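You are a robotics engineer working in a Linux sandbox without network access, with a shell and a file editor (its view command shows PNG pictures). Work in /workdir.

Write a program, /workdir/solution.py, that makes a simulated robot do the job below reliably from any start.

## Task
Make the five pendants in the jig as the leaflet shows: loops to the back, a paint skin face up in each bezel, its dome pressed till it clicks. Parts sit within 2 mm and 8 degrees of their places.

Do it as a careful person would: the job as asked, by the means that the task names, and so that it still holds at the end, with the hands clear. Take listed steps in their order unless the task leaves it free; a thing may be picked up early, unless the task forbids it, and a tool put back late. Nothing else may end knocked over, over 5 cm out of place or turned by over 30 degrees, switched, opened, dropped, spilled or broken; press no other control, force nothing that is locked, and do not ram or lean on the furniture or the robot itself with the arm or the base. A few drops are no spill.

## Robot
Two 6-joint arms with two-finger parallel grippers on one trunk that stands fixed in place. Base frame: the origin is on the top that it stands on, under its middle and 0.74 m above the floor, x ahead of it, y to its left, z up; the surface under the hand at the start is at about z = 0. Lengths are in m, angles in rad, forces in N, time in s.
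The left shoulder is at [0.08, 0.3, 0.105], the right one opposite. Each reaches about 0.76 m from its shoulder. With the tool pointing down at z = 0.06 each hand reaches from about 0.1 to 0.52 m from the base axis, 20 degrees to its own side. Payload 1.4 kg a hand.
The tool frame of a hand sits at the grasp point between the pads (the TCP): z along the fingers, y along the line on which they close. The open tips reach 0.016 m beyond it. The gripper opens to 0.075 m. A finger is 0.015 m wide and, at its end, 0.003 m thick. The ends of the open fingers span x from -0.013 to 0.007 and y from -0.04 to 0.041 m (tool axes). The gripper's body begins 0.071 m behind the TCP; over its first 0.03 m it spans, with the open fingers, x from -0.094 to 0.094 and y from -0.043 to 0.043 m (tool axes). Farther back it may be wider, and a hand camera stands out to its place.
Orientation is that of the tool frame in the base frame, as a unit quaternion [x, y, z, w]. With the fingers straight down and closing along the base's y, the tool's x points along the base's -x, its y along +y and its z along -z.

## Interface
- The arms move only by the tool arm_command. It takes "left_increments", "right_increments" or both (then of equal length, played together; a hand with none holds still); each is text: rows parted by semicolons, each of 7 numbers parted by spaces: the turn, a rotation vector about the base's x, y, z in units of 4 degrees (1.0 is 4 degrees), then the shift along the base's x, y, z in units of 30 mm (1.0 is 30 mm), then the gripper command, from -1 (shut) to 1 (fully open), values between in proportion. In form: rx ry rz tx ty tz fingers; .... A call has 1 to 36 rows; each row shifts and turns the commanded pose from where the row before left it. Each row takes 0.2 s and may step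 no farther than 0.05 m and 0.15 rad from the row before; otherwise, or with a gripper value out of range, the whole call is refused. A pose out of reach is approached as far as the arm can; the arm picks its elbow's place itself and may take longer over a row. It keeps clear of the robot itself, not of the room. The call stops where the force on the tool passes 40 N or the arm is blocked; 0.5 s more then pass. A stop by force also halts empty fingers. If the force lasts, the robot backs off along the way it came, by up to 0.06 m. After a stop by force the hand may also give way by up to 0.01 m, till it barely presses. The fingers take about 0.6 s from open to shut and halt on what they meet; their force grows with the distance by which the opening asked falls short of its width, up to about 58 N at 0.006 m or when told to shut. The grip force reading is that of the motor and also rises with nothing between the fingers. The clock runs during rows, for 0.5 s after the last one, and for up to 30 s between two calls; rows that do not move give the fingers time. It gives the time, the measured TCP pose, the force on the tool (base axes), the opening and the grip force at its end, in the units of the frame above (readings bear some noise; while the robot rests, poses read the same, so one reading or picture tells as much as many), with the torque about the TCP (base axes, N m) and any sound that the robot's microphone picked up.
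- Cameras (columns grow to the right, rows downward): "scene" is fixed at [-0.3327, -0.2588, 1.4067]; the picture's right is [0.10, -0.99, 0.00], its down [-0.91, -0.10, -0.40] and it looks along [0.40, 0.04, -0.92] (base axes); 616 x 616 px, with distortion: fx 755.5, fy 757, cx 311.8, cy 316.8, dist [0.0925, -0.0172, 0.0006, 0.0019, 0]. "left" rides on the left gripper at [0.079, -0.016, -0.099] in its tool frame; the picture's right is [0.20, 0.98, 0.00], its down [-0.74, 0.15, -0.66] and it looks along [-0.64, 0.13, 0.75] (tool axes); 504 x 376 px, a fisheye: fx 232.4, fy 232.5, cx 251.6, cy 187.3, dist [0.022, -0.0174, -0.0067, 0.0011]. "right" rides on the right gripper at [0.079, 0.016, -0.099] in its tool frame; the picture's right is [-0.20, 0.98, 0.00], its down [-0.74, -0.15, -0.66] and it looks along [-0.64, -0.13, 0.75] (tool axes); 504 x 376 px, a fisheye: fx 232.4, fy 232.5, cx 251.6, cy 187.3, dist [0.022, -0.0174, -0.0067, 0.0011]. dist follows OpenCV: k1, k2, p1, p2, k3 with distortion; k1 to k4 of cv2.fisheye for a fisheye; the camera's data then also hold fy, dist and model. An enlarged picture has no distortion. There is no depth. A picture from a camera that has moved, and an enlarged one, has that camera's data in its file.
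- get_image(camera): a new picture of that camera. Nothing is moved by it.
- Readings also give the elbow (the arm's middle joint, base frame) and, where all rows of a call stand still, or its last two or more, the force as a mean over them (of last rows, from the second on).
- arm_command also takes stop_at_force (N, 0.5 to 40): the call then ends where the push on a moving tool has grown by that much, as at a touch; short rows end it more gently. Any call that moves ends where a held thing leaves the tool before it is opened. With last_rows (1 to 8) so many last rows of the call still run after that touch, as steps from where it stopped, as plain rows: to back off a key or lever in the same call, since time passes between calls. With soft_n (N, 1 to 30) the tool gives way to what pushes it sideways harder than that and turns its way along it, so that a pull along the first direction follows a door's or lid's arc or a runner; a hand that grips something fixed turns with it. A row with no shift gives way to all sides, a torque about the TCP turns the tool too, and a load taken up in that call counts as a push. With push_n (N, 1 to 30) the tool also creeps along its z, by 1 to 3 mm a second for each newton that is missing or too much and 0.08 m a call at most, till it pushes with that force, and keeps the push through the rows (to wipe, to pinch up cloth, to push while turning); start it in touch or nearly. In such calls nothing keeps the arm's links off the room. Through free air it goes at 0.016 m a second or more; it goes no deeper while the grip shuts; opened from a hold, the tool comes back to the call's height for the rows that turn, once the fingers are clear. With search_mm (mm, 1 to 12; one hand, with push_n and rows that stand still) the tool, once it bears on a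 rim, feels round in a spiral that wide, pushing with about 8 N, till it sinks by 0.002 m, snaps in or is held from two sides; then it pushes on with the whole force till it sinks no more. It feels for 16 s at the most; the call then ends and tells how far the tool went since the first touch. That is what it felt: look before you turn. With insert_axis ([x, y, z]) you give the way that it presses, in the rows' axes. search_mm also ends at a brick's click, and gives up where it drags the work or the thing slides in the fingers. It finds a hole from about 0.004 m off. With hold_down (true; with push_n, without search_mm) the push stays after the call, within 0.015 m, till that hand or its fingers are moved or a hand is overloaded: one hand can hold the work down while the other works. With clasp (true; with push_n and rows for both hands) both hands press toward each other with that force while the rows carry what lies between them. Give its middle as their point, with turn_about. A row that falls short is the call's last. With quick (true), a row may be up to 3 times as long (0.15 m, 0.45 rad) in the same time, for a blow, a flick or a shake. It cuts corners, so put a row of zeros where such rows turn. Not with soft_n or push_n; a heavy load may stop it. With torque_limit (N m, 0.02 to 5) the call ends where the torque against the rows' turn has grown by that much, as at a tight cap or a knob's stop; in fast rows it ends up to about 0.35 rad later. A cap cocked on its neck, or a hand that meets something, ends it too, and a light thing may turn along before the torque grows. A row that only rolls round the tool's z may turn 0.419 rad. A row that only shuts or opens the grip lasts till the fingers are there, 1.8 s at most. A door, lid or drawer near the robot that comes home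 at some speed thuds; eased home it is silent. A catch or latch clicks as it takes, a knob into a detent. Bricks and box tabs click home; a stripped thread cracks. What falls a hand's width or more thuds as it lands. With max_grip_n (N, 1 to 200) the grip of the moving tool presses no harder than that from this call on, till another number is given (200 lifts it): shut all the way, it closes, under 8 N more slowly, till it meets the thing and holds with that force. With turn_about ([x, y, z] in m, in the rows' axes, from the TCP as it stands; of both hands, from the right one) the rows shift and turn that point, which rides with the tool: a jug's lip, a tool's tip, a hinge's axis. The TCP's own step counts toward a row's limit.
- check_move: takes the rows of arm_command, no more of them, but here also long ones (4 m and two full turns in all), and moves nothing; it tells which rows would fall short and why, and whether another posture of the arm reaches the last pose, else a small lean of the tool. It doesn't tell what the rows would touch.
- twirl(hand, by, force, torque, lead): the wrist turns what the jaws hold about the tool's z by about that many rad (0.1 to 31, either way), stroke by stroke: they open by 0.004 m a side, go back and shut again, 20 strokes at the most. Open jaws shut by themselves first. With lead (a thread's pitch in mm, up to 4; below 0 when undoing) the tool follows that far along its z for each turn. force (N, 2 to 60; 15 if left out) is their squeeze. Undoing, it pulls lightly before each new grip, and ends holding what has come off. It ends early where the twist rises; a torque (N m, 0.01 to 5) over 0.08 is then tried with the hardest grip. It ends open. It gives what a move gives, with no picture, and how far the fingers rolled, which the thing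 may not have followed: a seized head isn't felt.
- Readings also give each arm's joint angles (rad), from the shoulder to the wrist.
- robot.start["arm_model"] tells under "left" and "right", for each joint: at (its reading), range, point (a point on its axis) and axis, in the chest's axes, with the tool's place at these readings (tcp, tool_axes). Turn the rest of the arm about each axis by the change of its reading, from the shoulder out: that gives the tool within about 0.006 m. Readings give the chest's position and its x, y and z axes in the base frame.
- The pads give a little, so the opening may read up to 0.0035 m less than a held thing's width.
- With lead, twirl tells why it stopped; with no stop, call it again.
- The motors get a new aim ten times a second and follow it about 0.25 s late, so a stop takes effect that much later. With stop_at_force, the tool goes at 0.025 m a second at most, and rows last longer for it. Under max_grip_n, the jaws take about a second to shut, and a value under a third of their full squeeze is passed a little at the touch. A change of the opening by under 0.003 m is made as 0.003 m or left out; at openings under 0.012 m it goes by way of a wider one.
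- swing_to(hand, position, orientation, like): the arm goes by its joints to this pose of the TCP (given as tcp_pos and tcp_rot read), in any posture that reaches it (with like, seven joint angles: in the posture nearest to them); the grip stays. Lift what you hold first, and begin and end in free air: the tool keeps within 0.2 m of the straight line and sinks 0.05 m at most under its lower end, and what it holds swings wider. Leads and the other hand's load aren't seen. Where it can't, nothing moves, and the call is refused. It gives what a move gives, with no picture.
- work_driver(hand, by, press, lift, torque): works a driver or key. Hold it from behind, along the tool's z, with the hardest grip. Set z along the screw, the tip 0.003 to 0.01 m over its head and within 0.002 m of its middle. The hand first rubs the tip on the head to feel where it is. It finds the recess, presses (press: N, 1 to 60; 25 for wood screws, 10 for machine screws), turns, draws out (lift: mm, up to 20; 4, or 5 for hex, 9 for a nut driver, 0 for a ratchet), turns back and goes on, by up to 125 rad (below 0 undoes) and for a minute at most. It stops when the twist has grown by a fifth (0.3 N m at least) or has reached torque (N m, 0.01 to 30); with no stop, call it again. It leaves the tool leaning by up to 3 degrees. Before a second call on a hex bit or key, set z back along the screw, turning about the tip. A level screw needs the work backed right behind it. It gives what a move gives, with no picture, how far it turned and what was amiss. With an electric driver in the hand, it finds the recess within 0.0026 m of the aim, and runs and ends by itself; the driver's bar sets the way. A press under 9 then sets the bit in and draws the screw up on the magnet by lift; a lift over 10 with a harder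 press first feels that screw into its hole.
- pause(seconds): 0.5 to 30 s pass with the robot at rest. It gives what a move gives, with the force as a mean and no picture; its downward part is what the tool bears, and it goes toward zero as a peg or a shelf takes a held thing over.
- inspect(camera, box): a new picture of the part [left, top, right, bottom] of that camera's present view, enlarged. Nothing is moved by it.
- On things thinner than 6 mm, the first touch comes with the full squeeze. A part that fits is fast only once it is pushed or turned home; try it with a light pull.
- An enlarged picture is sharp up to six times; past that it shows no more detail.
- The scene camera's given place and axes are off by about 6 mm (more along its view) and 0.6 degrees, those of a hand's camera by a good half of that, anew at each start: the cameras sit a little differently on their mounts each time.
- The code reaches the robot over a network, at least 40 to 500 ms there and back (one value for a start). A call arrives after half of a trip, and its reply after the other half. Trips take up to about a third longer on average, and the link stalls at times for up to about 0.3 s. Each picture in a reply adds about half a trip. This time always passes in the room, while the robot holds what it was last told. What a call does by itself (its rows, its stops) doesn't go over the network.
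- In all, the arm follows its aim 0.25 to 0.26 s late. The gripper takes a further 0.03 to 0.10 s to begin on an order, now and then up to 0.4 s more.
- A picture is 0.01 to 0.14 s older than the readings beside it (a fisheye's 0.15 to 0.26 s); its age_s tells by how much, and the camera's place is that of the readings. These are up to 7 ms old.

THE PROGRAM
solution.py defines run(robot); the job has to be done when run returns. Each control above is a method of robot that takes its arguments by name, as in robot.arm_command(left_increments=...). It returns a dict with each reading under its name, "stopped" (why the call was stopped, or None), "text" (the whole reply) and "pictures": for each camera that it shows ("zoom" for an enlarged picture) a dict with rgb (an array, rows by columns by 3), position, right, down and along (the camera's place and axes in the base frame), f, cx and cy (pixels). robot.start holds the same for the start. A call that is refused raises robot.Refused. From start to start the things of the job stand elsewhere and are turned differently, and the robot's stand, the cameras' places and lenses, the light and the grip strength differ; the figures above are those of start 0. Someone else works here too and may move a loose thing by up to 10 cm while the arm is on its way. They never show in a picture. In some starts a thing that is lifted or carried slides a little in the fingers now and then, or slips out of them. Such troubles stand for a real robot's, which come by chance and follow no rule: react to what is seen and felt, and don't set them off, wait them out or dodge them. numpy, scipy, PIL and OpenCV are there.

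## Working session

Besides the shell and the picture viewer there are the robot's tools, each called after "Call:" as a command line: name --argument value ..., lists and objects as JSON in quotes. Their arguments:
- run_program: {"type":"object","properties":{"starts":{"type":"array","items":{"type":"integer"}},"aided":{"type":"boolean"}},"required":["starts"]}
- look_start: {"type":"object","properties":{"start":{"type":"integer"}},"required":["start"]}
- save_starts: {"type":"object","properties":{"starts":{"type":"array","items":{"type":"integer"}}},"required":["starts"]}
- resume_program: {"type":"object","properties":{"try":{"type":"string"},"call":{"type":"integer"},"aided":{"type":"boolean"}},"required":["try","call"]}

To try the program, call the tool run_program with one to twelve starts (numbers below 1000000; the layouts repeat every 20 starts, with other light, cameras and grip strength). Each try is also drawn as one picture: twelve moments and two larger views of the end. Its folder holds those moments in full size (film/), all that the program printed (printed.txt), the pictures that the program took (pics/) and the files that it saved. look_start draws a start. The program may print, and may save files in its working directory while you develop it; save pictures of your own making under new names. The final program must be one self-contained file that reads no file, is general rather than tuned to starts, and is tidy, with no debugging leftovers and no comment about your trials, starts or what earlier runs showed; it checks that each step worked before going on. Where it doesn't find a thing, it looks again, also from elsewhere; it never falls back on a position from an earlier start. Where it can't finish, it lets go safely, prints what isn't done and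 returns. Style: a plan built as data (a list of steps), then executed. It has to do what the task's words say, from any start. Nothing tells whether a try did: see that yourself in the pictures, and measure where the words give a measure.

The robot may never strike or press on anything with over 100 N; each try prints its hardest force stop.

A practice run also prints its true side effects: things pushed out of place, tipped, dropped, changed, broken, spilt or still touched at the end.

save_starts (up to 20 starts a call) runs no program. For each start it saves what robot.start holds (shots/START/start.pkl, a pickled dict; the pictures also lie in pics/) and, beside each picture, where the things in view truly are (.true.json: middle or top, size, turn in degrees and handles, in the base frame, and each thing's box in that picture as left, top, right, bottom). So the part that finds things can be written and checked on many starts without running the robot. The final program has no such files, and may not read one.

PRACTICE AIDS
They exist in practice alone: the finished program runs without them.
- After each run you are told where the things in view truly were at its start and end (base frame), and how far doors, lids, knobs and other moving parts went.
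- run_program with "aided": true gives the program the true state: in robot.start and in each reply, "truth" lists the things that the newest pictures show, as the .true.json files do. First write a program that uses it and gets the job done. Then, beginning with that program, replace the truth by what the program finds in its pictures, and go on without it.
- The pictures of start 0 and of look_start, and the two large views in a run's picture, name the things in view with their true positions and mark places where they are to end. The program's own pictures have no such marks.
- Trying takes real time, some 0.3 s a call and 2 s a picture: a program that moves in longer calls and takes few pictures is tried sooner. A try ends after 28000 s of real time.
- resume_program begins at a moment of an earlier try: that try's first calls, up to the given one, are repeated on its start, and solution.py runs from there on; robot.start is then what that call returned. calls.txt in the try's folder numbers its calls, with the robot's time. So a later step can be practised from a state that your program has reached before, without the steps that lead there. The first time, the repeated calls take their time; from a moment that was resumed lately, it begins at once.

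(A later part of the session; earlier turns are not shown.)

```bash
cd /workdir && cp -r src keep/051 && wc -l src/*.py && cat dev/build.py && ls runs | tail -5
```

```text
    92 src/a_head.py
   242 src/b_kit.py
   173 src/c_vision.py
   304 src/d_arm.py
   507 src/e_bench.py
   690 src/f_work.py
    67 src/g_plan.py
  2075 total
import sys,glob
src=''.join(open(f).read() for f in sorted(glob.glob('/workdir/src/*.py')))
if sys.argv[1:]==['final']: out=src
else:
    for f in sys.argv[1:]: src+='\n'+open(f).read()
    out=src+'\n_SOURCE=%r\n'%src+open('/workdir/dev/trace.py').read()+open('/workdir/dev/rec.py').read()
compile(out,'solution','exec'); open('/workdir/solution.py','w').write(out); print(len(src.splitlines()),'lines')
047_start72
048_start70
049_start74
050_start73
051_start74
```

```bash
cd /workdir && cat src/a_head.py src/b_kit.py src/g_plan.py
```

```text
"""Makes five paint skin pendants in the jig: bezels first, then skins, then domes.

The scene camera finds the jig, the boards and the parts.  Everything finer is
measured by fitting the kit's outlines to enlarged pictures of the hand's camera.
Lengths are in metres and angles in radians; poses are 4 x 4 matrices.
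"""
import re
from collections import Counter, deque, namedtuple
from dataclasses import dataclass, field, replace
from functools import cache, partial
from itertools import product

import cv2
import numpy as np
from scipy.ndimage import gaussian_filter1d
from scipy.spatial.transform import Rotation

MM = 0.001
DEG = np.pi / 180
inv = np.linalg.inv


# ------------------------------------------------------------------ poses

def pose(x=0.0, y=0.0, z=0.0, yaw=0.0):
    """A level pose."""
    return twist([0, 0, yaw, x, y, z])


def twist(six):
    """The pose given by a rotation vector and a shift."""
    result = np.eye(4)
    result[:3, :3] = cv2.Rodrigues(np.array(six[:3], float))[0]
    result[:3, 3] = six[3:]
    return result


def untwist(matrix):
    return np.r_[Rotation.from_matrix(matrix[:3, :3]).as_rotvec(), matrix[:3, 3]]


def frame(axes, origin):
    """The pose with these (nearly square) x, y and z axes."""
    result = np.eye(4)
    left, _, right = np.linalg.svd(np.array(axes, float).T)
    result[:3, :3] = left @ right
    result[:3, 3] = origin
    return result


def apply(matrix, points):
    return np.asarray(points, float) @ matrix[:3, :3].T + matrix[:3, 3]


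def yaw_of(matrix):
    return np.arctan2(matrix[1, 0] - matrix[0, 1], matrix[0, 0] + matrix[1, 1])


def tilt_of(matrix):
    return np.arccos(np.clip(matrix[2, 2], -1, 1))


def levelled(matrix, z=None):
    return pose(*matrix[:2, 3], matrix[2, 3] if z is None else z, yaw_of(matrix))


def raised(matrix, height):
    return pose(z=height) @ matrix


def apart(one, other):
    """The level distance between two poses."""
    return np.linalg.norm(one[:2, 3] - other[:2, 3])


def turn_between(one, other):
    return np.linalg.norm(untwist(inv(one) @ other)[:3])


def wrap(angle, period=2 * np.pi):
    return (angle + period / 2) % period - period / 2


def unit(vectors):
    return vectors / (np.linalg.norm(vectors, axis=-1, keepdims=True) + 1e-12)


def spread(tilt=0.0, yaw=0.0, xy=0.0, z=0.0):
    """How far a pose may be off, in its own axes (degrees and millimetres)."""
    return np.array([tilt * DEG, tilt * DEG, yaw * DEG, xy * MM, xy * MM, z * MM]) + 1e-6



# ------------------------------------------------------------------ the kit

@dataclass(frozen=True)
class Shape:
    """A rounded rectangle: half the sides of its core and the radius round that, in mm."""
    name: str
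    core: tuple
    radius: float
    period: float       # the least turn after which it looks the same, 0 for any

    def outline(self, step=1.2):
        """Points of the core's edge, and the way outward from each."""
        points, normals = [], []
        count = max(4, int(np.pi / 2 * self.radius / step))
        for quarter, corner in enumerate(((1, 1), (-1, 1), (-1, -1), (1, -1))):
            corner = np.multiply(corner, self.core)
            angles = (quarter + (np.arange(count) + 0.5) / count) * np.pi / 2
            points += [corner] * count
            normals += list(np.c_[np.cos(angles), np.sin(angles)])
            outward = np.array([np.cos((quarter + 1) * np.pi / 2), np.sin((quarter + 1) * np.pi / 2)])
            length = 2 * self.core[quarter % 2]
            pieces = int(length / step)
            for piece in range(pieces):
                points.append(corner + np.array([-outward[1], outward[0]]) * length * (piece + 0.5) / pieces)
                normals.append(outward)
        return np.array(points, float), np.array(normals)

    def width(self, turn=0.0):
        """The width between fingers that are turned so far against it, in metres."""
        return 2 * MM * (self.radius + np.abs([np.cos(turn), np.sin(turn)]) @ self.core)


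ROUND = Shape("round", (0, 0), 18.0, 0.0)
OVAL = Shape("oval", (0, 6), 15.0, np.pi)
SQUARE = Shape("square", (12, 12), 4.5, np.pi / 2)


class Contour:
    """The silhouette of level rings round a shape, each given as (growth, height) in mm.

    sign is 1 where it is brighter outside, -1 where darker and 0 where that varies;
    facing is 1 for only the stretch toward the eye.  With toward, only the stretch is
    kept that faces that way by more than the cosine cone.
    """

    def __init__(self, shape, rings, sign=0, facing=0, at=(0, 0), step=1.2, toward=None, cone=-0.5):
        core, normals = shape.outline(step)
        if toward is not None:
            kept = normals @ unit(np.array(toward, float)) > cone
            core, normals = core[kept], normals[kept]
        self.outward = np.c_[normals, np.zeros(len(core))]
        self.rings = MM * np.array([np.c_[at + core + (shape.radius + growth) * normals,
                                          np.full(len(core), height)] for growth, height in rings])
        self.sign, self.facing = sign, facing

    def edges(self, eye):
        rays = self.rings - eye
        slopes = (rays * self.outward).sum(2) / np.maximum(-rays[..., 2], 1e-3)
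        kept = np.flatnonzero(self.facing * (slopes[0] + 0.15) <= 0)
        outward = self.outward[kept]
        return (self.rings[slopes.argmax(0)[kept], kept], outward[:, [1, 0, 2]] * [-1, 1, 0],
                outward, np.full(len(kept), self.sign))


class Silhouette:
    """The outline of the convex solid with these corners."""

    def __init__(self, corners):
        self.corners = corners

    def edges(self, eye):
        rays = self.corners - eye
        ends = self.corners[cv2.convexHull(np.float32(rays[:, :2] / rays[:, 2:]), returnPoints=False)[:, 0]]
        sides = np.roll(ends, -1, axis=0) - ends
        lengths = np.cumsum(np.linalg.norm(sides, axis=1))
        marks = np.arange(0, lengths[-1], 1.2 * MM)
        side = np.searchsorted(lengths, marks, side="right")
        along = unit(sides[side])
        points = ends[side] + sides[side] - along * (lengths[side] - marks)[:, None]
        return points, along, points - self.corners.mean(0), np.zeros(len(points))


class Strokes:
    """Straight edges, each given as (start, end, outward, sign, number of points) in mm."""

    def __init__(self, strokes):
        rows = [(MM * (np.add(start, np.subtract(end, start) * share)), unit(np.subtract(end, start)),
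                 outward, sign)
                for start, end, outward, sign, count in strokes
                for share in np.arange(1, count + 1) / (count + 1)]
        self.columns = tuple(np.array(column, float) for column in zip(*rows))

    def edges(self, eye):
        return self.columns


class Model:
    """The edges that a thing shows, the level at which most of them lie, and their extent."""

    def __init__(self, level, radius, *lines):
        self.level, self.radius, self.lines = level * MM, radius * MM, lines

    def edges(self, eye):
        return tuple(np.concatenate(column) for column in zip(*(line.edges(eye) for line in self.lines)))


WALL = 2.45             # mm that a bezel reaches beyond its skin and dome
FLOOR = 2.0 * MM        # a bezel's floor
HEIGHTS = {"bezel": 9 * MM, "skin": 3 * MM, "dome": 12 * MM}
RIM = HEIGHTS["bezel"]
LOOP = Shape("loop", (0, 0), 4.7, 0.0)
POST = Shape("post", (0, 0), 10.0, 0.0)


@cache
def loop_model(shape, flipped):
    at, z = (0, shape.core[1] + shape.radius + WALL + 3.3), 1.3 if flipped else 7.8
    return Model(z, at[1] + LOOP.radius, Contour(LOOP, [(0.1, z)], at=at, step=0.6, toward=(0, 1)),
                 Contour(LOOP, [(-2.47, z - 0.1)], at=at, step=0.9))


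@cache
def hollow_model(shape):
    """The inner edges of a bezel's wall: at its top, and at its foot on the far side."""
    return Model(8, 25, Contour(shape, [(0.6, 8.1)], step=2.4), Contour(shape, [(0.3, 2)], facing=-1, step=2.4))


@cache
def part_model(kind, shape, flipped):
    """The edges of a part that lies right side up or upside down; either way its origin is at the bottom."""
    radius = np.hypot(*shape.core) + shape.radius
    if kind == "bezel" and flipped:
        return Model(8, radius + WALL, Contour(shape, [(WALL, 8.3), (WALL - 0.7, 9)]),
                     Contour(shape, [(WALL - 0.7, 9)], step=2.4), Contour(shape, [(WALL, 0)], facing=1))
    if kind == "bezel":
        return Model(8, radius + 11, Contour(shape, [(WALL, 9)]), Contour(shape, [(WALL, 0.7)], facing=1),
                     hollow_model(shape).lines[0], *loop_model(shape, flipped).lines)
    if kind == "skin":
        return Model(3, radius, Contour(shape, [(0, 3)]), Contour(shape, [(0, 0.4)], facing=1, step=2.4))
    cap = [(shape.radius * (np.cos(angle) - 1), 7.2 + 4.8 * np.sin(angle)) for angle in np.linspace(0.1, 1.0, 10)]
    rings = [(0, 0), (0, 7.2)] + ([(-3.5, 12)] if shape is SQUARE else cap)
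    if flipped:
        return Model(8, radius, Contour(shape, [(growth, 12 - height) for growth, height in rings]))
    return Model(4, radius, Contour(shape, rings))


@cache
def standing_model(kind, shape):
    """The outline of a part that stands on its edge and faces along x."""
    x, y, z = np.vstack([ring for line in part_model(kind, shape, False).lines[:2] for ring in line.rings]).T
    return Model(x.max() / MM, 36, Silhouette(np.c_[z - z.max() / 2, y, x + x.max()]))


def hull(shape, growth, low, high):
    """The corners of an upright solid round a shape; growth in mm, low and high in metres."""
    rings = [(growth, low / MM), (growth, high / MM)]
    return Contour(shape, rings, step=4).rings.reshape(-1, 3)


@dataclass(frozen=True)
class Pendant:
    """One pendant of the leaflet, and its nest on the jig (mm to the right and to the back)."""
    nest: tuple
    shape: Shape
    metal: str
    paint: str


LEAFLET = (
    Pendant((-34, 28), SQUARE, "silver", "orange"),
    Pendant((34, 28), SQUARE, "gold", "purple"),
    Pendant((-64, -33.9), ROUND, "gold", "pink"),
    Pendant((0, -33.9), OVAL, "copper", "green"),
    Pendant((64, -33.9), ROUND, "silver", "blue"),
)

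# The four fences of a nest: core and radius of their outer edge, its span in degrees,
# and how far behind the nest's middle the mark for the loop lies.
FENCES = {SQUARE: ((11.93, 11.93), 11.8, (0, 90), 22.95),
          ROUND: ((0, 0), 25.15, (23.85, 66.15), 24.37),
          OVAL: ((0.48, 6.44), 21.5, (23.2, 66.9), 27.37)}
FENCE_HEIGHT, FENCE_WIDTH = 4.8 * MM, 2.72 * MM
JIG_TOP, BOARD_TOP, POST_TOP = 16 * MM, 6 * MM, 15 * MM
JIG_PLATE = Shape("jig", (94, 66), 1.0, np.pi)
BOARD_PLATE = Shape("board", (134, 69), 1.0, np.pi)
POSTS = [(x * MM, y * MM) for x in (-105, -35, 35, 105) for y in (-37, 37)]


def jig_model():
    strokes, marks = [], []
    for pendant in LEAFLET:
        core, radius, span, mark = FENCES[pendant.shape]
        angles = np.linspace(*span, 4) * DEG
        for mirror in ((1, 1, 1), (1, -1, 1), (-1, 1, 1), (-1, -1, 1)):
            middle = np.r_[pendant.nest + np.multiply(core, mirror[:2]), FENCE_HEIGHT / MM]
            rays = np.c_[np.cos(angles), np.sin(angles), 0 * angles] * mirror
            outer, inner = middle + radius * rays, middle + (radius - FENCE_WIDTH / MM) * rays
            strokes += [(outer[k], outer[k + 1], rays[k] + rays[k + 1], -1, 3) for k in range(3)]
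            strokes += [(inner[k], inner[k + 1], -rays[k] - rays[k + 1], -1, 2) for k in range(3)]
            strokes += [(outer[end], inner[end], rays[end] - rays[beside], -1, 2)
                        for end, beside in ((0, 1), (3, 2))]
        at = np.add(pendant.nest, (0, mark))
        marks += [Contour(Shape("mark", (0, 0), size, 0.0), [(0, 0)], sign, at=at, step=2)
                  for size, sign in ((5.03, 1), (4.05, -1))]
    return Model(4, 105, Strokes(strokes), *marks)


JIG = jig_model()
FENCE_POINTS = JIG.lines[0].columns[0]
JIG_AND_PLATE = Model(3, 122, *JIG.lines,
                      Contour(JIG_PLATE, [(0, -JIG_TOP / MM), (0, 0)], step=3))
BOARD = Model(4, 155, Contour(BOARD_PLATE, [(0, 0), (0, BOARD_TOP / MM)], sign=1, step=4))

# The hand's frame has its origin midway between the pads' tips, x along the line on which
# they close, y away from the camera and z up the fingers.  HAND is its pose in the tool's.
HAND = frame([[0, -1, 0], [-1, 0, 0], [0, 0, -1]], [0.0015, 0, 0.0152])
FULL_OPENING = 75 * MM
TIP_HALF_WIDTH = 5.5 * MM


def finger_model(opening):
    strokes = []
    for side in (1, -1):
        def at(x, y, z):
            return side * (x + opening / 2 / MM), y, z
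        strokes += [(at(0, -5.35, 0), at(0, 5.48, 0.04), (-side, 0, 0), 1, 8),
                    (at(0, 5.48, 0.04), at(0, 22.7, 20), (-side, 0, 0), 1, 8),
                    (at(2.85, -5.81, 0.3), at(4.96, -5.69, 12), (side, 0, 0), 1, 12),
                    (at(-0.2, -5.35, 0), at(1.1, -5.35, 0), (0, -1, -1), 1, 2),
                    (at(1.2, -5.67, -0.3), at(2.4, -5.67, -0.3), (0, -1, -1), 1, 3)]
    return Model(0, 45, Strokes(strokes))


def hand_solids(opening):
    """Convex solids that together cover what the camera sees of the fingers and the gripper's body."""
    sections = [(-0.4, 3, -6, 5.5), (14, 5.5, -6, 17.6), (30, 12, -7, 27), (80, 30, -12, 30)]
    fingers = [[(side * (opening / 2 / MM + x), y, z)
                for z, thick, near, far in sections[k:k + 2] for x in (0, thick) for y in (near, far)]
               for side in (1, -1) for k in range(len(sections) - 1)]
    return MM * np.array(fingers + [list(product((-45, 45), (-25, 30), (86, 112)))])



# ------------------------------------------------------------------ the plan

Step = namedtuple("Step", "stage action part")
ACTIONS = {"seat": Worker.seat_part, "press": Worker.press, "check": Worker.check}
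STAGES = (("bezel", ["seat"]), ("skin", ["seat"]), ("dome", ["seat", "press"]), ("bezel", ["check"]))
PASSES, ROUNDS, TRIES = 2, 3, 3
SLIPS = 2       # so many in a step do not count as failed tries


def make_plan(worker):
    """The leaflet's steps.  Within a stage the parts nearest to the jig go first, which frees their posts."""
    def distance(part):
        return np.inf if part.missing else apart(part.place, worker.jig.place)

    return [Step(stage, action, part)
            for stage, (kind, actions) in enumerate(STAGES)
            for part in sorted((part for part in worker.parts if part.kind == kind), key=distance)
            for action in actions]


def undone(plan):
    return [step for step in plan if step.action not in step.part.done]


def next_step(plan, failures, held):
    """Of the earliest stage, the step for the part in the hand or else the one whose turn it is."""
    first = {}
    for step in undone(plan):
        first.setdefault(step.part.pendant, step)
    ready = [step for step in first.values() if failures[step] < ROUNDS * TRIES]
    return min(ready, key=lambda step: (step.stage, step.part is not held, failures[step] // TRIES), default=None)


def execute(worker, plan):
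    """Works through the plan.  After a round of failed tries, a step starts afresh from its bezel."""
    failures, slips = Counter(), Counter()
    while step := next_step(plan, failures, worker.held()):
        try:
            if worker.held() and (worker.held() is not step.part or failures[step] % TRIES == 0):
                worker.set_aside(worker.held())
            ACTIONS[step.action](worker, step.part, failures[step])
            step.part.done.add(step.action)
        except (Trouble, worker.robot.Refused) as trouble:
            print(f"To {step.action} the {step.part.name}: {trouble}.")
            if worker.back_off() and slips[step] < SLIPS:
                slips[step] += 1
                continue
            failures[step] += 1
            if failures[step] % TRIES == 0:
                worker.bezel(step.part).done.clear()


def run(robot):
    worker = Worker(robot)
    try:
        worker.survey()
    except Trouble as trouble:
        print(f"No pendant is made: {trouble}.")
        return
    plan = make_plan(worker)
    for _ in range(PASSES):
        execute(worker, plan)
    worker.clear_away()
    for step in undone(plan):
        print(f"Not done: {step.action} the {step.part.name}.")
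```

```bash
cd /workdir && cat src/c_vision.py src/d_arm.py
```

```text
# ------------------------------------------------------------------ vision

Fit = namedtuple("Fit", "pose support count")


class Picture:
    """An enlarged (distortion-free) picture, and the camera's pose when it was taken."""

    def __init__(self, data):
        self.rgb = np.ascontiguousarray(data["rgb"], np.float32)
        self.tone = 16 * np.sqrt(self.rgb)
        self.f = float(data["f"])
        self.centre = np.array([data["cx"], data["cy"]], float)
        self.camera = frame([data["right"], data["down"], data["along"]], data["position"])
        self.hidden = np.zeros(self.rgb.shape[:2], np.uint8)
        grain = gaussian_filter1d(cv2.blur(self.tone, (1, 5)), 0.7, axis=1, order=1)
        self.faint = max(1.0, 3 * np.median(np.sqrt((grain ** 2).mean(2))))     # the least edge that counts

    def project(self, points):
        seen = apply(inv(self.camera), points)
        return self.f * seen[..., :2] / np.maximum(seen[..., 2:], 0.01) + self.centre

    def onto_level(self, pixels, z):
        """Where the rays through these pixels meet the level z."""
        rays = np.c_[(pixels - self.centre) / self.f, np.ones(len(pixels))] @ self.camera[:3, :3].T
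        eye = self.camera[:3, 3]
        return eye + rays * ((z - eye[2]) / np.minimum(rays[:, 2:], -0.05))

    def pixel_size(self, point):
        return max(apply(inv(self.camera), point)[2], 0.02) / self.f

    def hide(self, points, margin=3):
        """Leaves what lies behind this convex solid out of later fits."""
        pixels = np.clip(self.project(points), -4000, 4000)
        hull = cv2.convexHull(pixels.round().astype(np.int32))
        cv2.fillConvexPoly(self.hidden, hull, 1)
        cv2.polylines(self.hidden, [hull], True, 1, 2 * margin)

    def shows(self, pixels, border=4):
        height, width = self.hidden.shape
        inside = ((pixels >= border) & (pixels < [width - border, height - border])).all(-1)
        at = np.where(inside[..., None], pixels, 0).astype(int)
        return inside & (self.hidden[at[..., 1], at[..., 0]] == 0)

    def sample(self, image, pixels):
        pixels = pixels.astype(np.float32)
        return cv2.remap(image, pixels[..., 0], pixels[..., 1], cv2.INTER_LINEAR,
                         borderMode=cv2.BORDER_REPLICATE)

    def colours(self, points):
        """The colours at those of these points that show, relative to the light neutral tones."""
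        pixels = self.project(points)
        pixels = pixels[self.shows(pixels)]
        if len(pixels) < 5:
            return None
        flat = self.rgb[::4, ::4].reshape(-1, 3)
        neutral = flat[np.ptp(flat, axis=1) < 0.3 * flat.max(1) + 2]
        grey = neutral.mean(1)
        white = np.median(neutral[grey >= np.percentile(grey, 80)], axis=0)
        return (self.sample(cv2.blur(self.rgb, (3, 3)), pixels[None])[0] + 1) / (white + 1)


def edge_steps(picture, pixels, normals, signs, reach, keep=4):
    """The strongest steps of colour across each expected edge: their offsets and strengths."""
    offsets = np.arange(-np.ceil(reach) - 3, np.ceil(reach) + 3.01, 0.5)
    along = np.c_[-normals[:, 1], normals[:, 0]]
    line = pixels[:, None] + offsets[None, :, None] * normals[:, None]
    profile = np.mean([picture.sample(picture.tone, line + k * along[:, None])
                       for k in (-2, -1, 0, 1, 2)], axis=0)
    slope = 2 * gaussian_filter1d(profile, 1.4, axis=1, order=1)
    strength = np.where(signs[:, None] == 0, np.sqrt((slope ** 2).mean(2)),
                        signs[:, None] * slope.mean(2))
    before, middle, after = strength[:, 4:-6], strength[:, 5:-5], strength[:, 6:-4]
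    peaks = np.where((middle >= before) & (middle > after) & (middle > 0), middle, 0)
    shift = 0.25 * (before - after) / np.minimum(before - 2 * middle + after, -1e-6)
    best = np.argsort(-peaks, axis=1)[:, :keep]
    places = offsets[5:-5] + np.clip(shift, -0.25, 0.25)
    return np.take_along_axis(places, best, 1), np.take_along_axis(peaks, best, 1)


def seen_edges(picture, model, place):
    """The model's edge points that the picture can show: points, pixels, normals and signs."""
    points, along, outward, signs = model.edges(apply(inv(place), picture.camera[:3, 3]))
    pixels = picture.project(apply(place, points))
    tangents = unit(picture.project(apply(place, points + 1e-4 * along)) - pixels)
    normals = np.c_[-tangents[:, 1], tangents[:, 0]]
    outside = picture.project(apply(place, points + 1e-4 * outward)) - pixels
    normals *= np.where((outside * normals).sum(1) < 0, -1, 1)[:, None]
    shown = picture.shows(pixels)
    return points[shown], pixels[shown], normals[shown], signs[shown]


def fit(picture, model, guess, sigma, reach, start=None):
    """Moves a model from its guessed pose till its edges lie on those of the picture.

    sigma holds the pose near the guess, and reach bounds the search across an edge.
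    """
    place = guess if start is None else start
    size = picture.pixel_size(place[:3, 3])
    finest = max(0.5, 0.08 * MM / size)
    width = max(reach / size / 2, finest)
    widths = list(np.geomspace(width, finest, 2 + int(2 * np.log(width / finest)))) + [finest]
    for width in widths:
        points, pixels, normals, signs = seen_edges(picture, model, place)
        if len(points) < 8:
            return Fit(place, 0.0, 0)
        offsets, strengths = edge_steps(picture, pixels, normals, signs, 2.5 * width + 2)
        merit = strengths ** 2 / (strengths ** 2 + picture.faint ** 2)
        merit *= strengths / (strengths[:, :1] + 1e-6)
        noise = width * np.sqrt(max(len(points), 30) / 30)
        for _ in range(4):
            to_camera = inv(picture.camera) @ place
            seen = apply(to_camera, points)
            now = picture.f * seen[:, :2] / seen[:, 2:] + picture.centre
            misses = offsets + ((pixels - now) * normals).sum(1)[:, None]
            weights = merit * np.exp(-0.5 * (misses / width) ** 2)
            weights /= weights.sum(1, keepdims=True) + 0.15
            pull = np.c_[normals, -(normals * seen[:, :2]).sum(1) / seen[:, 2]]
            pull = (picture.f * pull / seen[:, 2:]) @ to_camera[:3, :3]
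            slopes = np.c_[np.cross(points, pull), pull] / noise
            normal = slopes.T @ (slopes * weights.sum(1)[:, None]) + np.diag(sigma ** -2)
            wanted = slopes.T @ (weights * misses).sum(1) / noise
            wanted -= untwist(inv(guess) @ place) / sigma ** 2
            place = place @ twist(np.linalg.solve(normal, wanted))
    agree = (np.abs(misses) < 2.5 * finest) & (strengths > np.maximum(0.4 * strengths[:, :1], picture.faint))
    return Fit(place, float(agree.any(1).mean()), len(points))


def match(picture, model, guess, radius, turns, cell, count=1):
    """The level poses near a guess at which the model's edges agree best with the picture's.

    The picture is flattened onto the model's level, and the directions of its edges
    are correlated with the model's.  Gives (score, pose) pairs, the best first.
    """
    z = guess[2, 3] + model.level
    half = int(np.ceil((model.radius + 0.012) / cell))
    span = half + int(np.ceil(radius / cell))
    fine = int(np.clip(round(cell / picture.pixel_size(guess[:3, 3])), 1, 3))
    steps = (np.arange((2 * span + 1) * fine) - (fine - 1) / 2) / fine - span
    xs, ys = np.meshgrid(guess[0, 3] + cell * steps, guess[1, 3] + cell * steps)
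    pixels = picture.project(np.dstack([xs, ys, np.full_like(xs, z)]))
    size = (2 * span + 1,) * 2
    flat = cv2.resize(picture.sample(picture.tone, pixels), size, interpolation=cv2.INTER_AREA)
    shown = cv2.resize(picture.shows(pixels).astype(np.float32), size, interpolation=cv2.INTER_AREA)
    dx, dy = (cv2.Sobel(flat, cv2.CV_32F, *order, scale=1 / 8) for order in ((1, 0), (0, 1)))
    xx, yy, xy = (dx * dx).mean(2), (dy * dy).mean(2), (dx * dy).mean(2)
    gain = shown / (xx + yy + picture.faint ** 2)
    fields = [cv2.GaussianBlur(part * gain, (0, 0), 0.8) for part in (xx - yy, 2 * xy)]
    best = np.full((2 * (span - half) + 1,) * 2, -1.0, np.float32)
    best_turn = np.zeros_like(best)
    for turn in turns:
        place = guess @ pose(yaw=turn)
        points, along = model.edges(apply(inv(place), picture.camera[:3, 3]))[:2]
        first, second = (picture.onto_level(picture.project(apply(place, p)), z)[:, :2]
                         for p in (points, points + 1e-4 * along))
        angles = 2 * np.arctan2(*(second - first).T[::-1]) + np.pi
        at = np.clip(((first - guess[:2, 3]) / cell).round().astype(int) + half, 0, 2 * half)
        score = 0
        for field, values in zip(fields, (np.cos(angles), np.sin(angles))):
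            kernel = np.zeros((2 * half + 1,) * 2, np.float32)
            np.add.at(kernel, (at[:, 1], at[:, 0]), values / len(values))
            score = score + cv2.matchTemplate(field, kernel, cv2.TM_CCORR)
        best_turn[score > best] = turn
        best = np.maximum(best, score)
    found = []
    for _ in range(count):
        _, score, _, (column, row) = cv2.minMaxLoc(best)
        shift = cell * (np.array([column, row]) - (span - half))
        found.append((score, pose(*shift) @ guess @ pose(yaw=best_turn[row, column])))
        cv2.circle(best, (column, row), int(0.008 / cell) + 1, -1.0, -1)
    return found



# ------------------------------------------------------------------ cameras and arms

class Trouble(Exception):
    """A step cannot go on as it was planned."""


def enlarge(robot, camera, place, points):
    """An enlarged picture that just holds these points, by a camera that has this pose."""
    lens = robot.start["pictures"][camera]
    size = np.array(lens["rgb"].shape[1::-1])
    seen = apply(inv(place), points)
    angles = np.arctan2(np.linalg.norm(seen[:, :2], axis=1), seen[:, 2])
    radii = np.tan(np.minimum(angles, 1.2)) if camera == "scene" else angles
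    pixels = [lens["cx"], lens["cy"]] + lens["f"] * radii[:, None] * unit(seen[:, :2])
    if camera != "scene":
        pixels = np.clip(pixels, [lens["cx"] - 165, 0], [lens["cx"] + 165, 290])
    side = int(np.clip(np.ptp(pixels, axis=0).max(), 84, size.min()))
    corner = np.clip((pixels.min(0) + pixels.max(0) - side) / 2, 0, size - side).astype(int)
    reply = robot.inspect(camera=camera, box=[*corner.tolist(), *(corner + side).tolist()])
    return Picture(reply["pictures"]["zoom"])


class Arm:
    """One arm, with what has been learnt of how it differs from its readings.

    The joints stick, so a pose is reached well only by a move that ends with every joint
    running the same way as the last time.  lower() makes such a move and keeps the lag.
    """

    JOINTS = [0, 1, 3, 4, 5, 6]
    RUN_UP = np.array([0.03, -0.025, -0.02, 0, -0.03, 0.035])   # of the joints that a descent may leave still
    RISE = 24 * MM
    SAFE_HEIGHT = 46 * MM       # of the fingertips: above the parts, wherever they lie
    CARRY_HEIGHT = 62 * MM
    INNER_RADIUS = 0.185        # nearer to its foot, the hand may not turn freely
    WRIST = 0.2                 # behind the fingertips
    HINGE = 0.28                # the slant of the readings turns the hand about a point so far behind them
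    EASY_REACH = 0.39           # of the wrist
    LONGEST = 0.55              # no pose farther from its foot is worth trying
    SHOULDER = 80 * MM          # nearer to its foot, the shoulder is in the camera's way
    MOST_SLANT = 10 * DEG       # that the readings may have
    GRIP_FORCE = 15

    def __init__(self, robot, side):
        self.robot, self.side = robot, side
        model = robot.start["arm_model"][side]
        chest = frame(robot.start["chest axes"], robot.start["chest position"])
        self.rest = np.array(model["at"])[self.JOINTS]
        self.limits = np.array(model["range"])[self.JOINTS]
        self.pivots = apply(chest, np.array(model["point"])[self.JOINTS])
        self.axes = unit(np.array(model["axis"])[self.JOINTS] @ chest[:3, :3].T)
        self.rest_pose = chest @ frame(model["tool_axes"], model["tcp"]) @ HAND
        self.foot = self.pivots[0, :2]
        self.inward = -np.sign(self.foot[1])        # the sense of a bearing toward the other arm
        self.lag, self.slant, self.lift = np.zeros(6), np.zeros(3), 0.0
        self.fingers, self.halted, self.strokes = 1.0, None, 0
        self.failed = deque(maxlen=6)       # poses that it fell short of, or from which it saw nothing
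        self.note(robot.start)
        self.aim = self.read
        self.mount = inv(self.read) @ Picture(robot.start["pictures"][side]).camera
        self.knows_tips = False

    def note(self, reply):
        tool = np.eye(4)
        tool[:3, :3] = Rotation.from_quat(reply[f"{self.side}_tcp_rot"]).as_matrix()
        tool[:3, 3] = reply[f"{self.side}_tcp_pos"]
        self.read = tool @ HAND
        self.opening = reply[f"{self.side}_width"]

    # Geometry

    def forward(self, joints):
        """The hand's pose at these joint angles, and how it moves with each of them."""
        chain, axes, pivots = np.eye(4), [], []
        for axis, pivot, turn in zip(self.axes, self.pivots, joints - self.rest):
            axes.append(chain[:3, :3] @ axis)
            pivots.append(apply(chain, pivot))
            link = twist([*(axis * turn), 0, 0, 0])
            link[:3, 3] = pivot - link[:3, :3] @ pivot
            chain = chain @ link
        hand = chain @ self.rest_pose
        return hand, np.c_[axes, np.cross(axes, hand[:3, 3] - pivots)].T

    def solve(self, hand):
        """The joint angles for a pose of the hand, or for the nearest one within reach."""
        bearing = self.bearing(hand)
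        joints = np.array([bearing, 0.2, 1.8, 1.15, 1.57, wrap(bearing - yaw_of(hand) - np.pi / 2)])
        for _ in range(25):
            now, slopes = self.forward(joints)
            miss = np.r_[untwist(hand @ inv(now))[:3], (hand - now)[:3, 3]]
            damping = 0.15 * np.linalg.norm(miss) + 1e-7
            step = np.linalg.solve(slopes.T @ slopes + damping * np.eye(6), slopes.T @ miss)
            joints += step
            if np.abs(step).max() < 1e-4:
                break
        return joints

    def bearing(self, place):
        return np.arctan2(*(place[:2, 3] - self.foot)[::-1])

    def radius(self, place):
        return np.linalg.norm(place[:2, 3] - self.foot)

    def strain(self, hand):
        """How uneasy a pose is: turned far, or at so long a reach that its height is poorly kept."""
        stretch = np.linalg.norm(hand[:2, 3] + self.WRIST * hand[:2, 2] - self.foot) - self.EASY_REACH
        return abs(wrap(yaw_of(hand) + np.pi / 2)) / np.pi + 60 * max(stretch, 0)

    def station(self, bearing, radius, z):
        """The pose of a hand that points straight away from the arm's foot."""
        return pose(*(self.foot + radius * np.array([np.cos(bearing), np.sin(bearing)])), z, bearing - np.pi / 2)

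    def corrected(self, place, way=1):
        """The true pose for a pose that is read or, with way -1, the other way round."""
        result = raised(place, way * self.lift)
        slant = apply(pose(yaw=self.bearing(place)), way * self.slant)
        result[:3, :3] = twist([*slant, 0, 0, 0])[:3, :3] @ place[:3, :3]
        return raised(result, self.HINGE * (place[2, 2] - result[2, 2]))

    @property
    def hand(self):
        return self.corrected(self.read)

    place = hand

    def learn(self, seen, known):
        """Corrects the readings by a thing whose turn and height are known; gives the correction."""
        before = self.hand
        truly = known @ inv(seen) @ before
        self.slant = apply(pose(yaw=-self.bearing(self.read)), untwist(truly @ inv(self.read))[:3])
        self.lift += truly[2, 3] - self.hand[2, 3]
        return self.hand @ inv(before)

    def unlearn(self):
        self.lag, self.slant, self.lift = np.zeros(6), np.zeros(3), 0.0

    def margin(self, goal):
        """How far the joints stay from their ends at this pose; below zero where it is out of reach."""
        goal = self.corrected(goal, -1)
        joints = self.solve(goal)
        if not np.allclose(self.forward(joints)[0], goal, atol=1e-3):
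            return -1.0
        return np.minimum(joints - self.limits[:, 0], self.limits[:, 1] - joints).min()

    def spans(self, goal):
        """Whether the hand can come down onto a pose with a free view, and has not failed there before."""
        return (self.radius(goal) < self.LONGEST and self.radius(goal @ self.mount) > self.SHOULDER
                and not any(apart(goal, other) < 20 * MM and turn_between(goal, other) < 5 * DEG
                            for other in self.failed)
                and all(self.margin(raised(goal, height * MM)) > least
                        for height, least in ((50, 0.0), (25, 0.05), (0, 0.09))))

    def clear(self, goals):
        """Whether the robot lets the hand go to the first of these poses and on through the rest."""
        goals = [self.corrected(goal, -1) for goal in goals]
        route = self.route(goals[0])
        route = route[::-(1 + len(route) // 20)][::-1]
        reply = self.robot.check_move(**self.rows([self.within_limits(place) for place in route + goals]))
        short = re.search(r"fall short: row ([\d, ]+)", reply["text"])
        return not short or max(map(int, re.findall(r"\d+", short[1]))) <= len(route)

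    def route(self, end):
        """Poses that lead at carrying height to above this one, round the arm's own foot."""
        def over(place, bearing=None, radius=None):
            bearing = self.bearing(place) if bearing is None else bearing
            radius = self.radius(place) if radius is None else radius
            result = pose(yaw=bearing - self.bearing(place)) @ place
            result[:2, 3] = self.foot + radius * np.array([np.cos(bearing), np.sin(bearing)])
            result[2, 3] = max(place[2, 3], self.CARRY_HEIGHT - self.lift)
            return result

        ends = [over(place, radius=max(self.radius(place), self.INNER_RADIUS)) for place in (self.aim, end)]
        turns = [pose(yaw=np.pi / 2 - self.bearing(place)) @ place for place in ends]
        turns = [np.r_[untwist(turn @ pose(yaw=-yaw_of(turn)))[:2], yaw_of(turn)] for turn in turns]
        count = int(max(apart(*ends) / 0.03, np.linalg.norm(turns[1] - turns[0]) / 0.12)) + 2
        poses = [over(self.aim)]
        for share in np.linspace(0, 1, count):
            place = pose(*((1 - share) * ends[0] + share * ends[1])[:3, 3])
            *lean, yaw = (1 - share) * turns[0] + share * turns[1]
            place = place @ pose(yaw=self.bearing(place) - np.pi / 2) @ twist([*lean, 0, 0, 0, 0]) @ pose(yaw=yaw)
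            poses.append(over(place, radius=max(self.radius(place), self.INNER_RADIUS)))
        return poses + [over(end)]

    # Moves

    def rows(self, poses):
        tools = [place @ inv(HAND) for place in [self.aim, *poses]]
        rows = [[*untwist(after @ inv(before))[:3] / (4 * DEG), *(after - before)[:3, 3] / 0.03, self.fingers]
                for before, after in zip(tools, tools[1:])]
        return {f"{self.side}_increments": "; ".join(" ".join(f"{v:.5f}" for v in row) for row in rows)}

    def within_limits(self, place):
        """The pose, or the nearest one that leaves the wrist some room."""
        joints = self.solve(place)
        return self.forward(np.clip(joints, self.limits[:, 0] + 0.015, self.limits[:, 1] - 0.015))[0]

    def play(self, poses, **options):
        """Commands these poses, one row each unless they lie too far apart; gives the last reply."""
        steps = []
        poses = [self.within_limits(place) for place in poses]
        for before, after in zip([self.aim, *poses], poses):
            change = untwist(inv(before) @ after)
            count = int(max(np.linalg.norm(change[:3]) / 0.14, np.linalg.norm(change[3:]) / 0.04)) + 1
            steps += [before @ twist(change * (k + 1) / count) for k in range(count)]
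        for first in range(0, len(steps), 36):
            part = steps[first:first + 36]
            reply = self.robot.arm_command(**self.rows(part), **options)
            self.note(reply)
            self.halted = reply["stopped"] or ("out of reach" if "out of reach" in reply["text"] else None)
            self.aim = self.read if self.halted else part[-1]
            if self.halted:
                break
        return reply

    def move(self, poses):
        self.play(poses)
        if self.halted == "out of reach":
            self.failed.append(self.corrected(poses[-1]))
        if self.halted:
            raise Trouble(f"the {self.side} arm was halted: {self.halted}")

    def open_to(self, opening):
        """Sets the opening that the fingers take during the next move."""
        self.fingers = float(np.clip(2 * opening / FULL_OPENING - 1, -1, 1))

    def holds(self):
        """Whether a part keeps the shut fingers apart."""
        return self.opening > 24 * MM

    def grip(self, opening=0.0):
        """Opens or shuts the fingers where the hand stands."""
        self.open_to(opening)
        self.play([self.aim] * 2, max_grip_n=self.GRIP_FORCE)

    def rise(self, height):
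        self.move([raised(self.aim, height / 2)] + [raised(self.aim, height)] * 3)

    def glide(self, goal):
        """Shifts the hand slowly toward a pose, without turning it."""
        shift = (goal - self.hand)[:3, 3]
        self.move([pose(*shift * share) @ self.aim for share in (0.25, 0.5, 0.75, 1, 1)])

    def drag(self, shift):
        """Drags what the hand presses on: the command runs ahead till the hand has followed, and is then taken back."""
        start, aim, gone = self.read, self.aim, np.zeros(3)
        length, way = np.linalg.norm(shift), unit(shift)
        for ahead in np.arange(6 * MM, length + 36 * MM, 4 * MM):
            if gone[:2] @ way < length - 1 * MM:
                self.move([pose(*ahead * way, gone[2]) @ aim] * 2)
                gone = (self.read - start)[:3, 3]
        self.move([pose(*gone) @ aim] * 2)

    def travel(self, goal):
        goal = self.corrected(goal, -1)
        self.move(self.route(goal) + [goal] * 2)
        self.strokes = 0

    def lower(self, goal):
        """Comes straight down onto a pose, after a run-up above it."""
        far = apart(self.hand, goal) > 25 * MM or abs(yaw_of(inv(self.hand) @ goal)) > 20 * DEG
        if far:
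            self.lag = np.clip(self.lag, -0.015, 0.015)
        end = self.forward(self.solve(self.corrected(goal, -1)) + self.lag)[0]
        top = self.solve(raised(end, max(self.RISE, self.SAFE_HEIGHT - goal[2, 3])))
        top[3] = min(top[3], self.limits[3, 1] - 0.02)
        run_up = [self.forward(top + share * self.RUN_UP)[0] for share in (1, 1, 0.75, 0.5, 0.3, 0.15, 0)]
        top = run_up[-1]
        if far:
            self.move(self.route(top))
        lead = [raised(self.aim, max(top[2, 3] - self.aim[2, 3], 0))] * 2
        self.move(lead + run_up + [raised(end, height * MM) for height in (18, 12, 8, 5, 3, 1.5, 0, 0, 0)])
        lag = np.clip(self.solve(self.aim) - self.solve(self.read), -0.04, 0.04)
        self.strokes = 1 if far else self.strokes + 1
        self.lag += (lag - self.lag) * max(1 / self.strokes, 0.5)

    def push_down(self, force):
        """Pushes straight down till the force has grown by this much; gives what was heard."""
        reply = self.play([raised(self.aim, -4 * MM * row) for row in range(1, 33)], stop_at_force=force)
        heard = re.search(r"heard: (.*)", reply["text"])
        return heard[1] if heard else ""

    # The hand's camera

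    def view(self, points):
        """An enlarged picture of these points, with the hand marked as hiding what is behind."""
        picture = enlarge(self.robot, self.side, self.hand @ self.mount, points)
        picture.camera = self.hand @ self.mount
        for solid in hand_solids(self.opening):
            picture.hide(apply(self.hand, solid))
        return picture

    def find_tips(self):
        """Measures where the camera sits against the open fingers; it takes a light background."""
        picture = enlarge(self.robot, self.side, self.mount,
                          MM * np.array([(-48, -12, 0), (48, -12, 0), (-48, 25, 20), (48, 25, 20)]))
        picture.camera = self.mount
        model = finger_model(FULL_OPENING)
        best = max((fit(picture, model, np.eye(4), spread(0.2, 0.2, 4, 4), 4 * MM, pose(x * MM, y * MM))
                    for x in (-4, 0, 4) for y in (-5, 0, 5)), key=lambda found: found.support)
        if best.support > 0.9:
            self.mount = inv(best.pose) @ self.mount
            self.knows_tips = True
```

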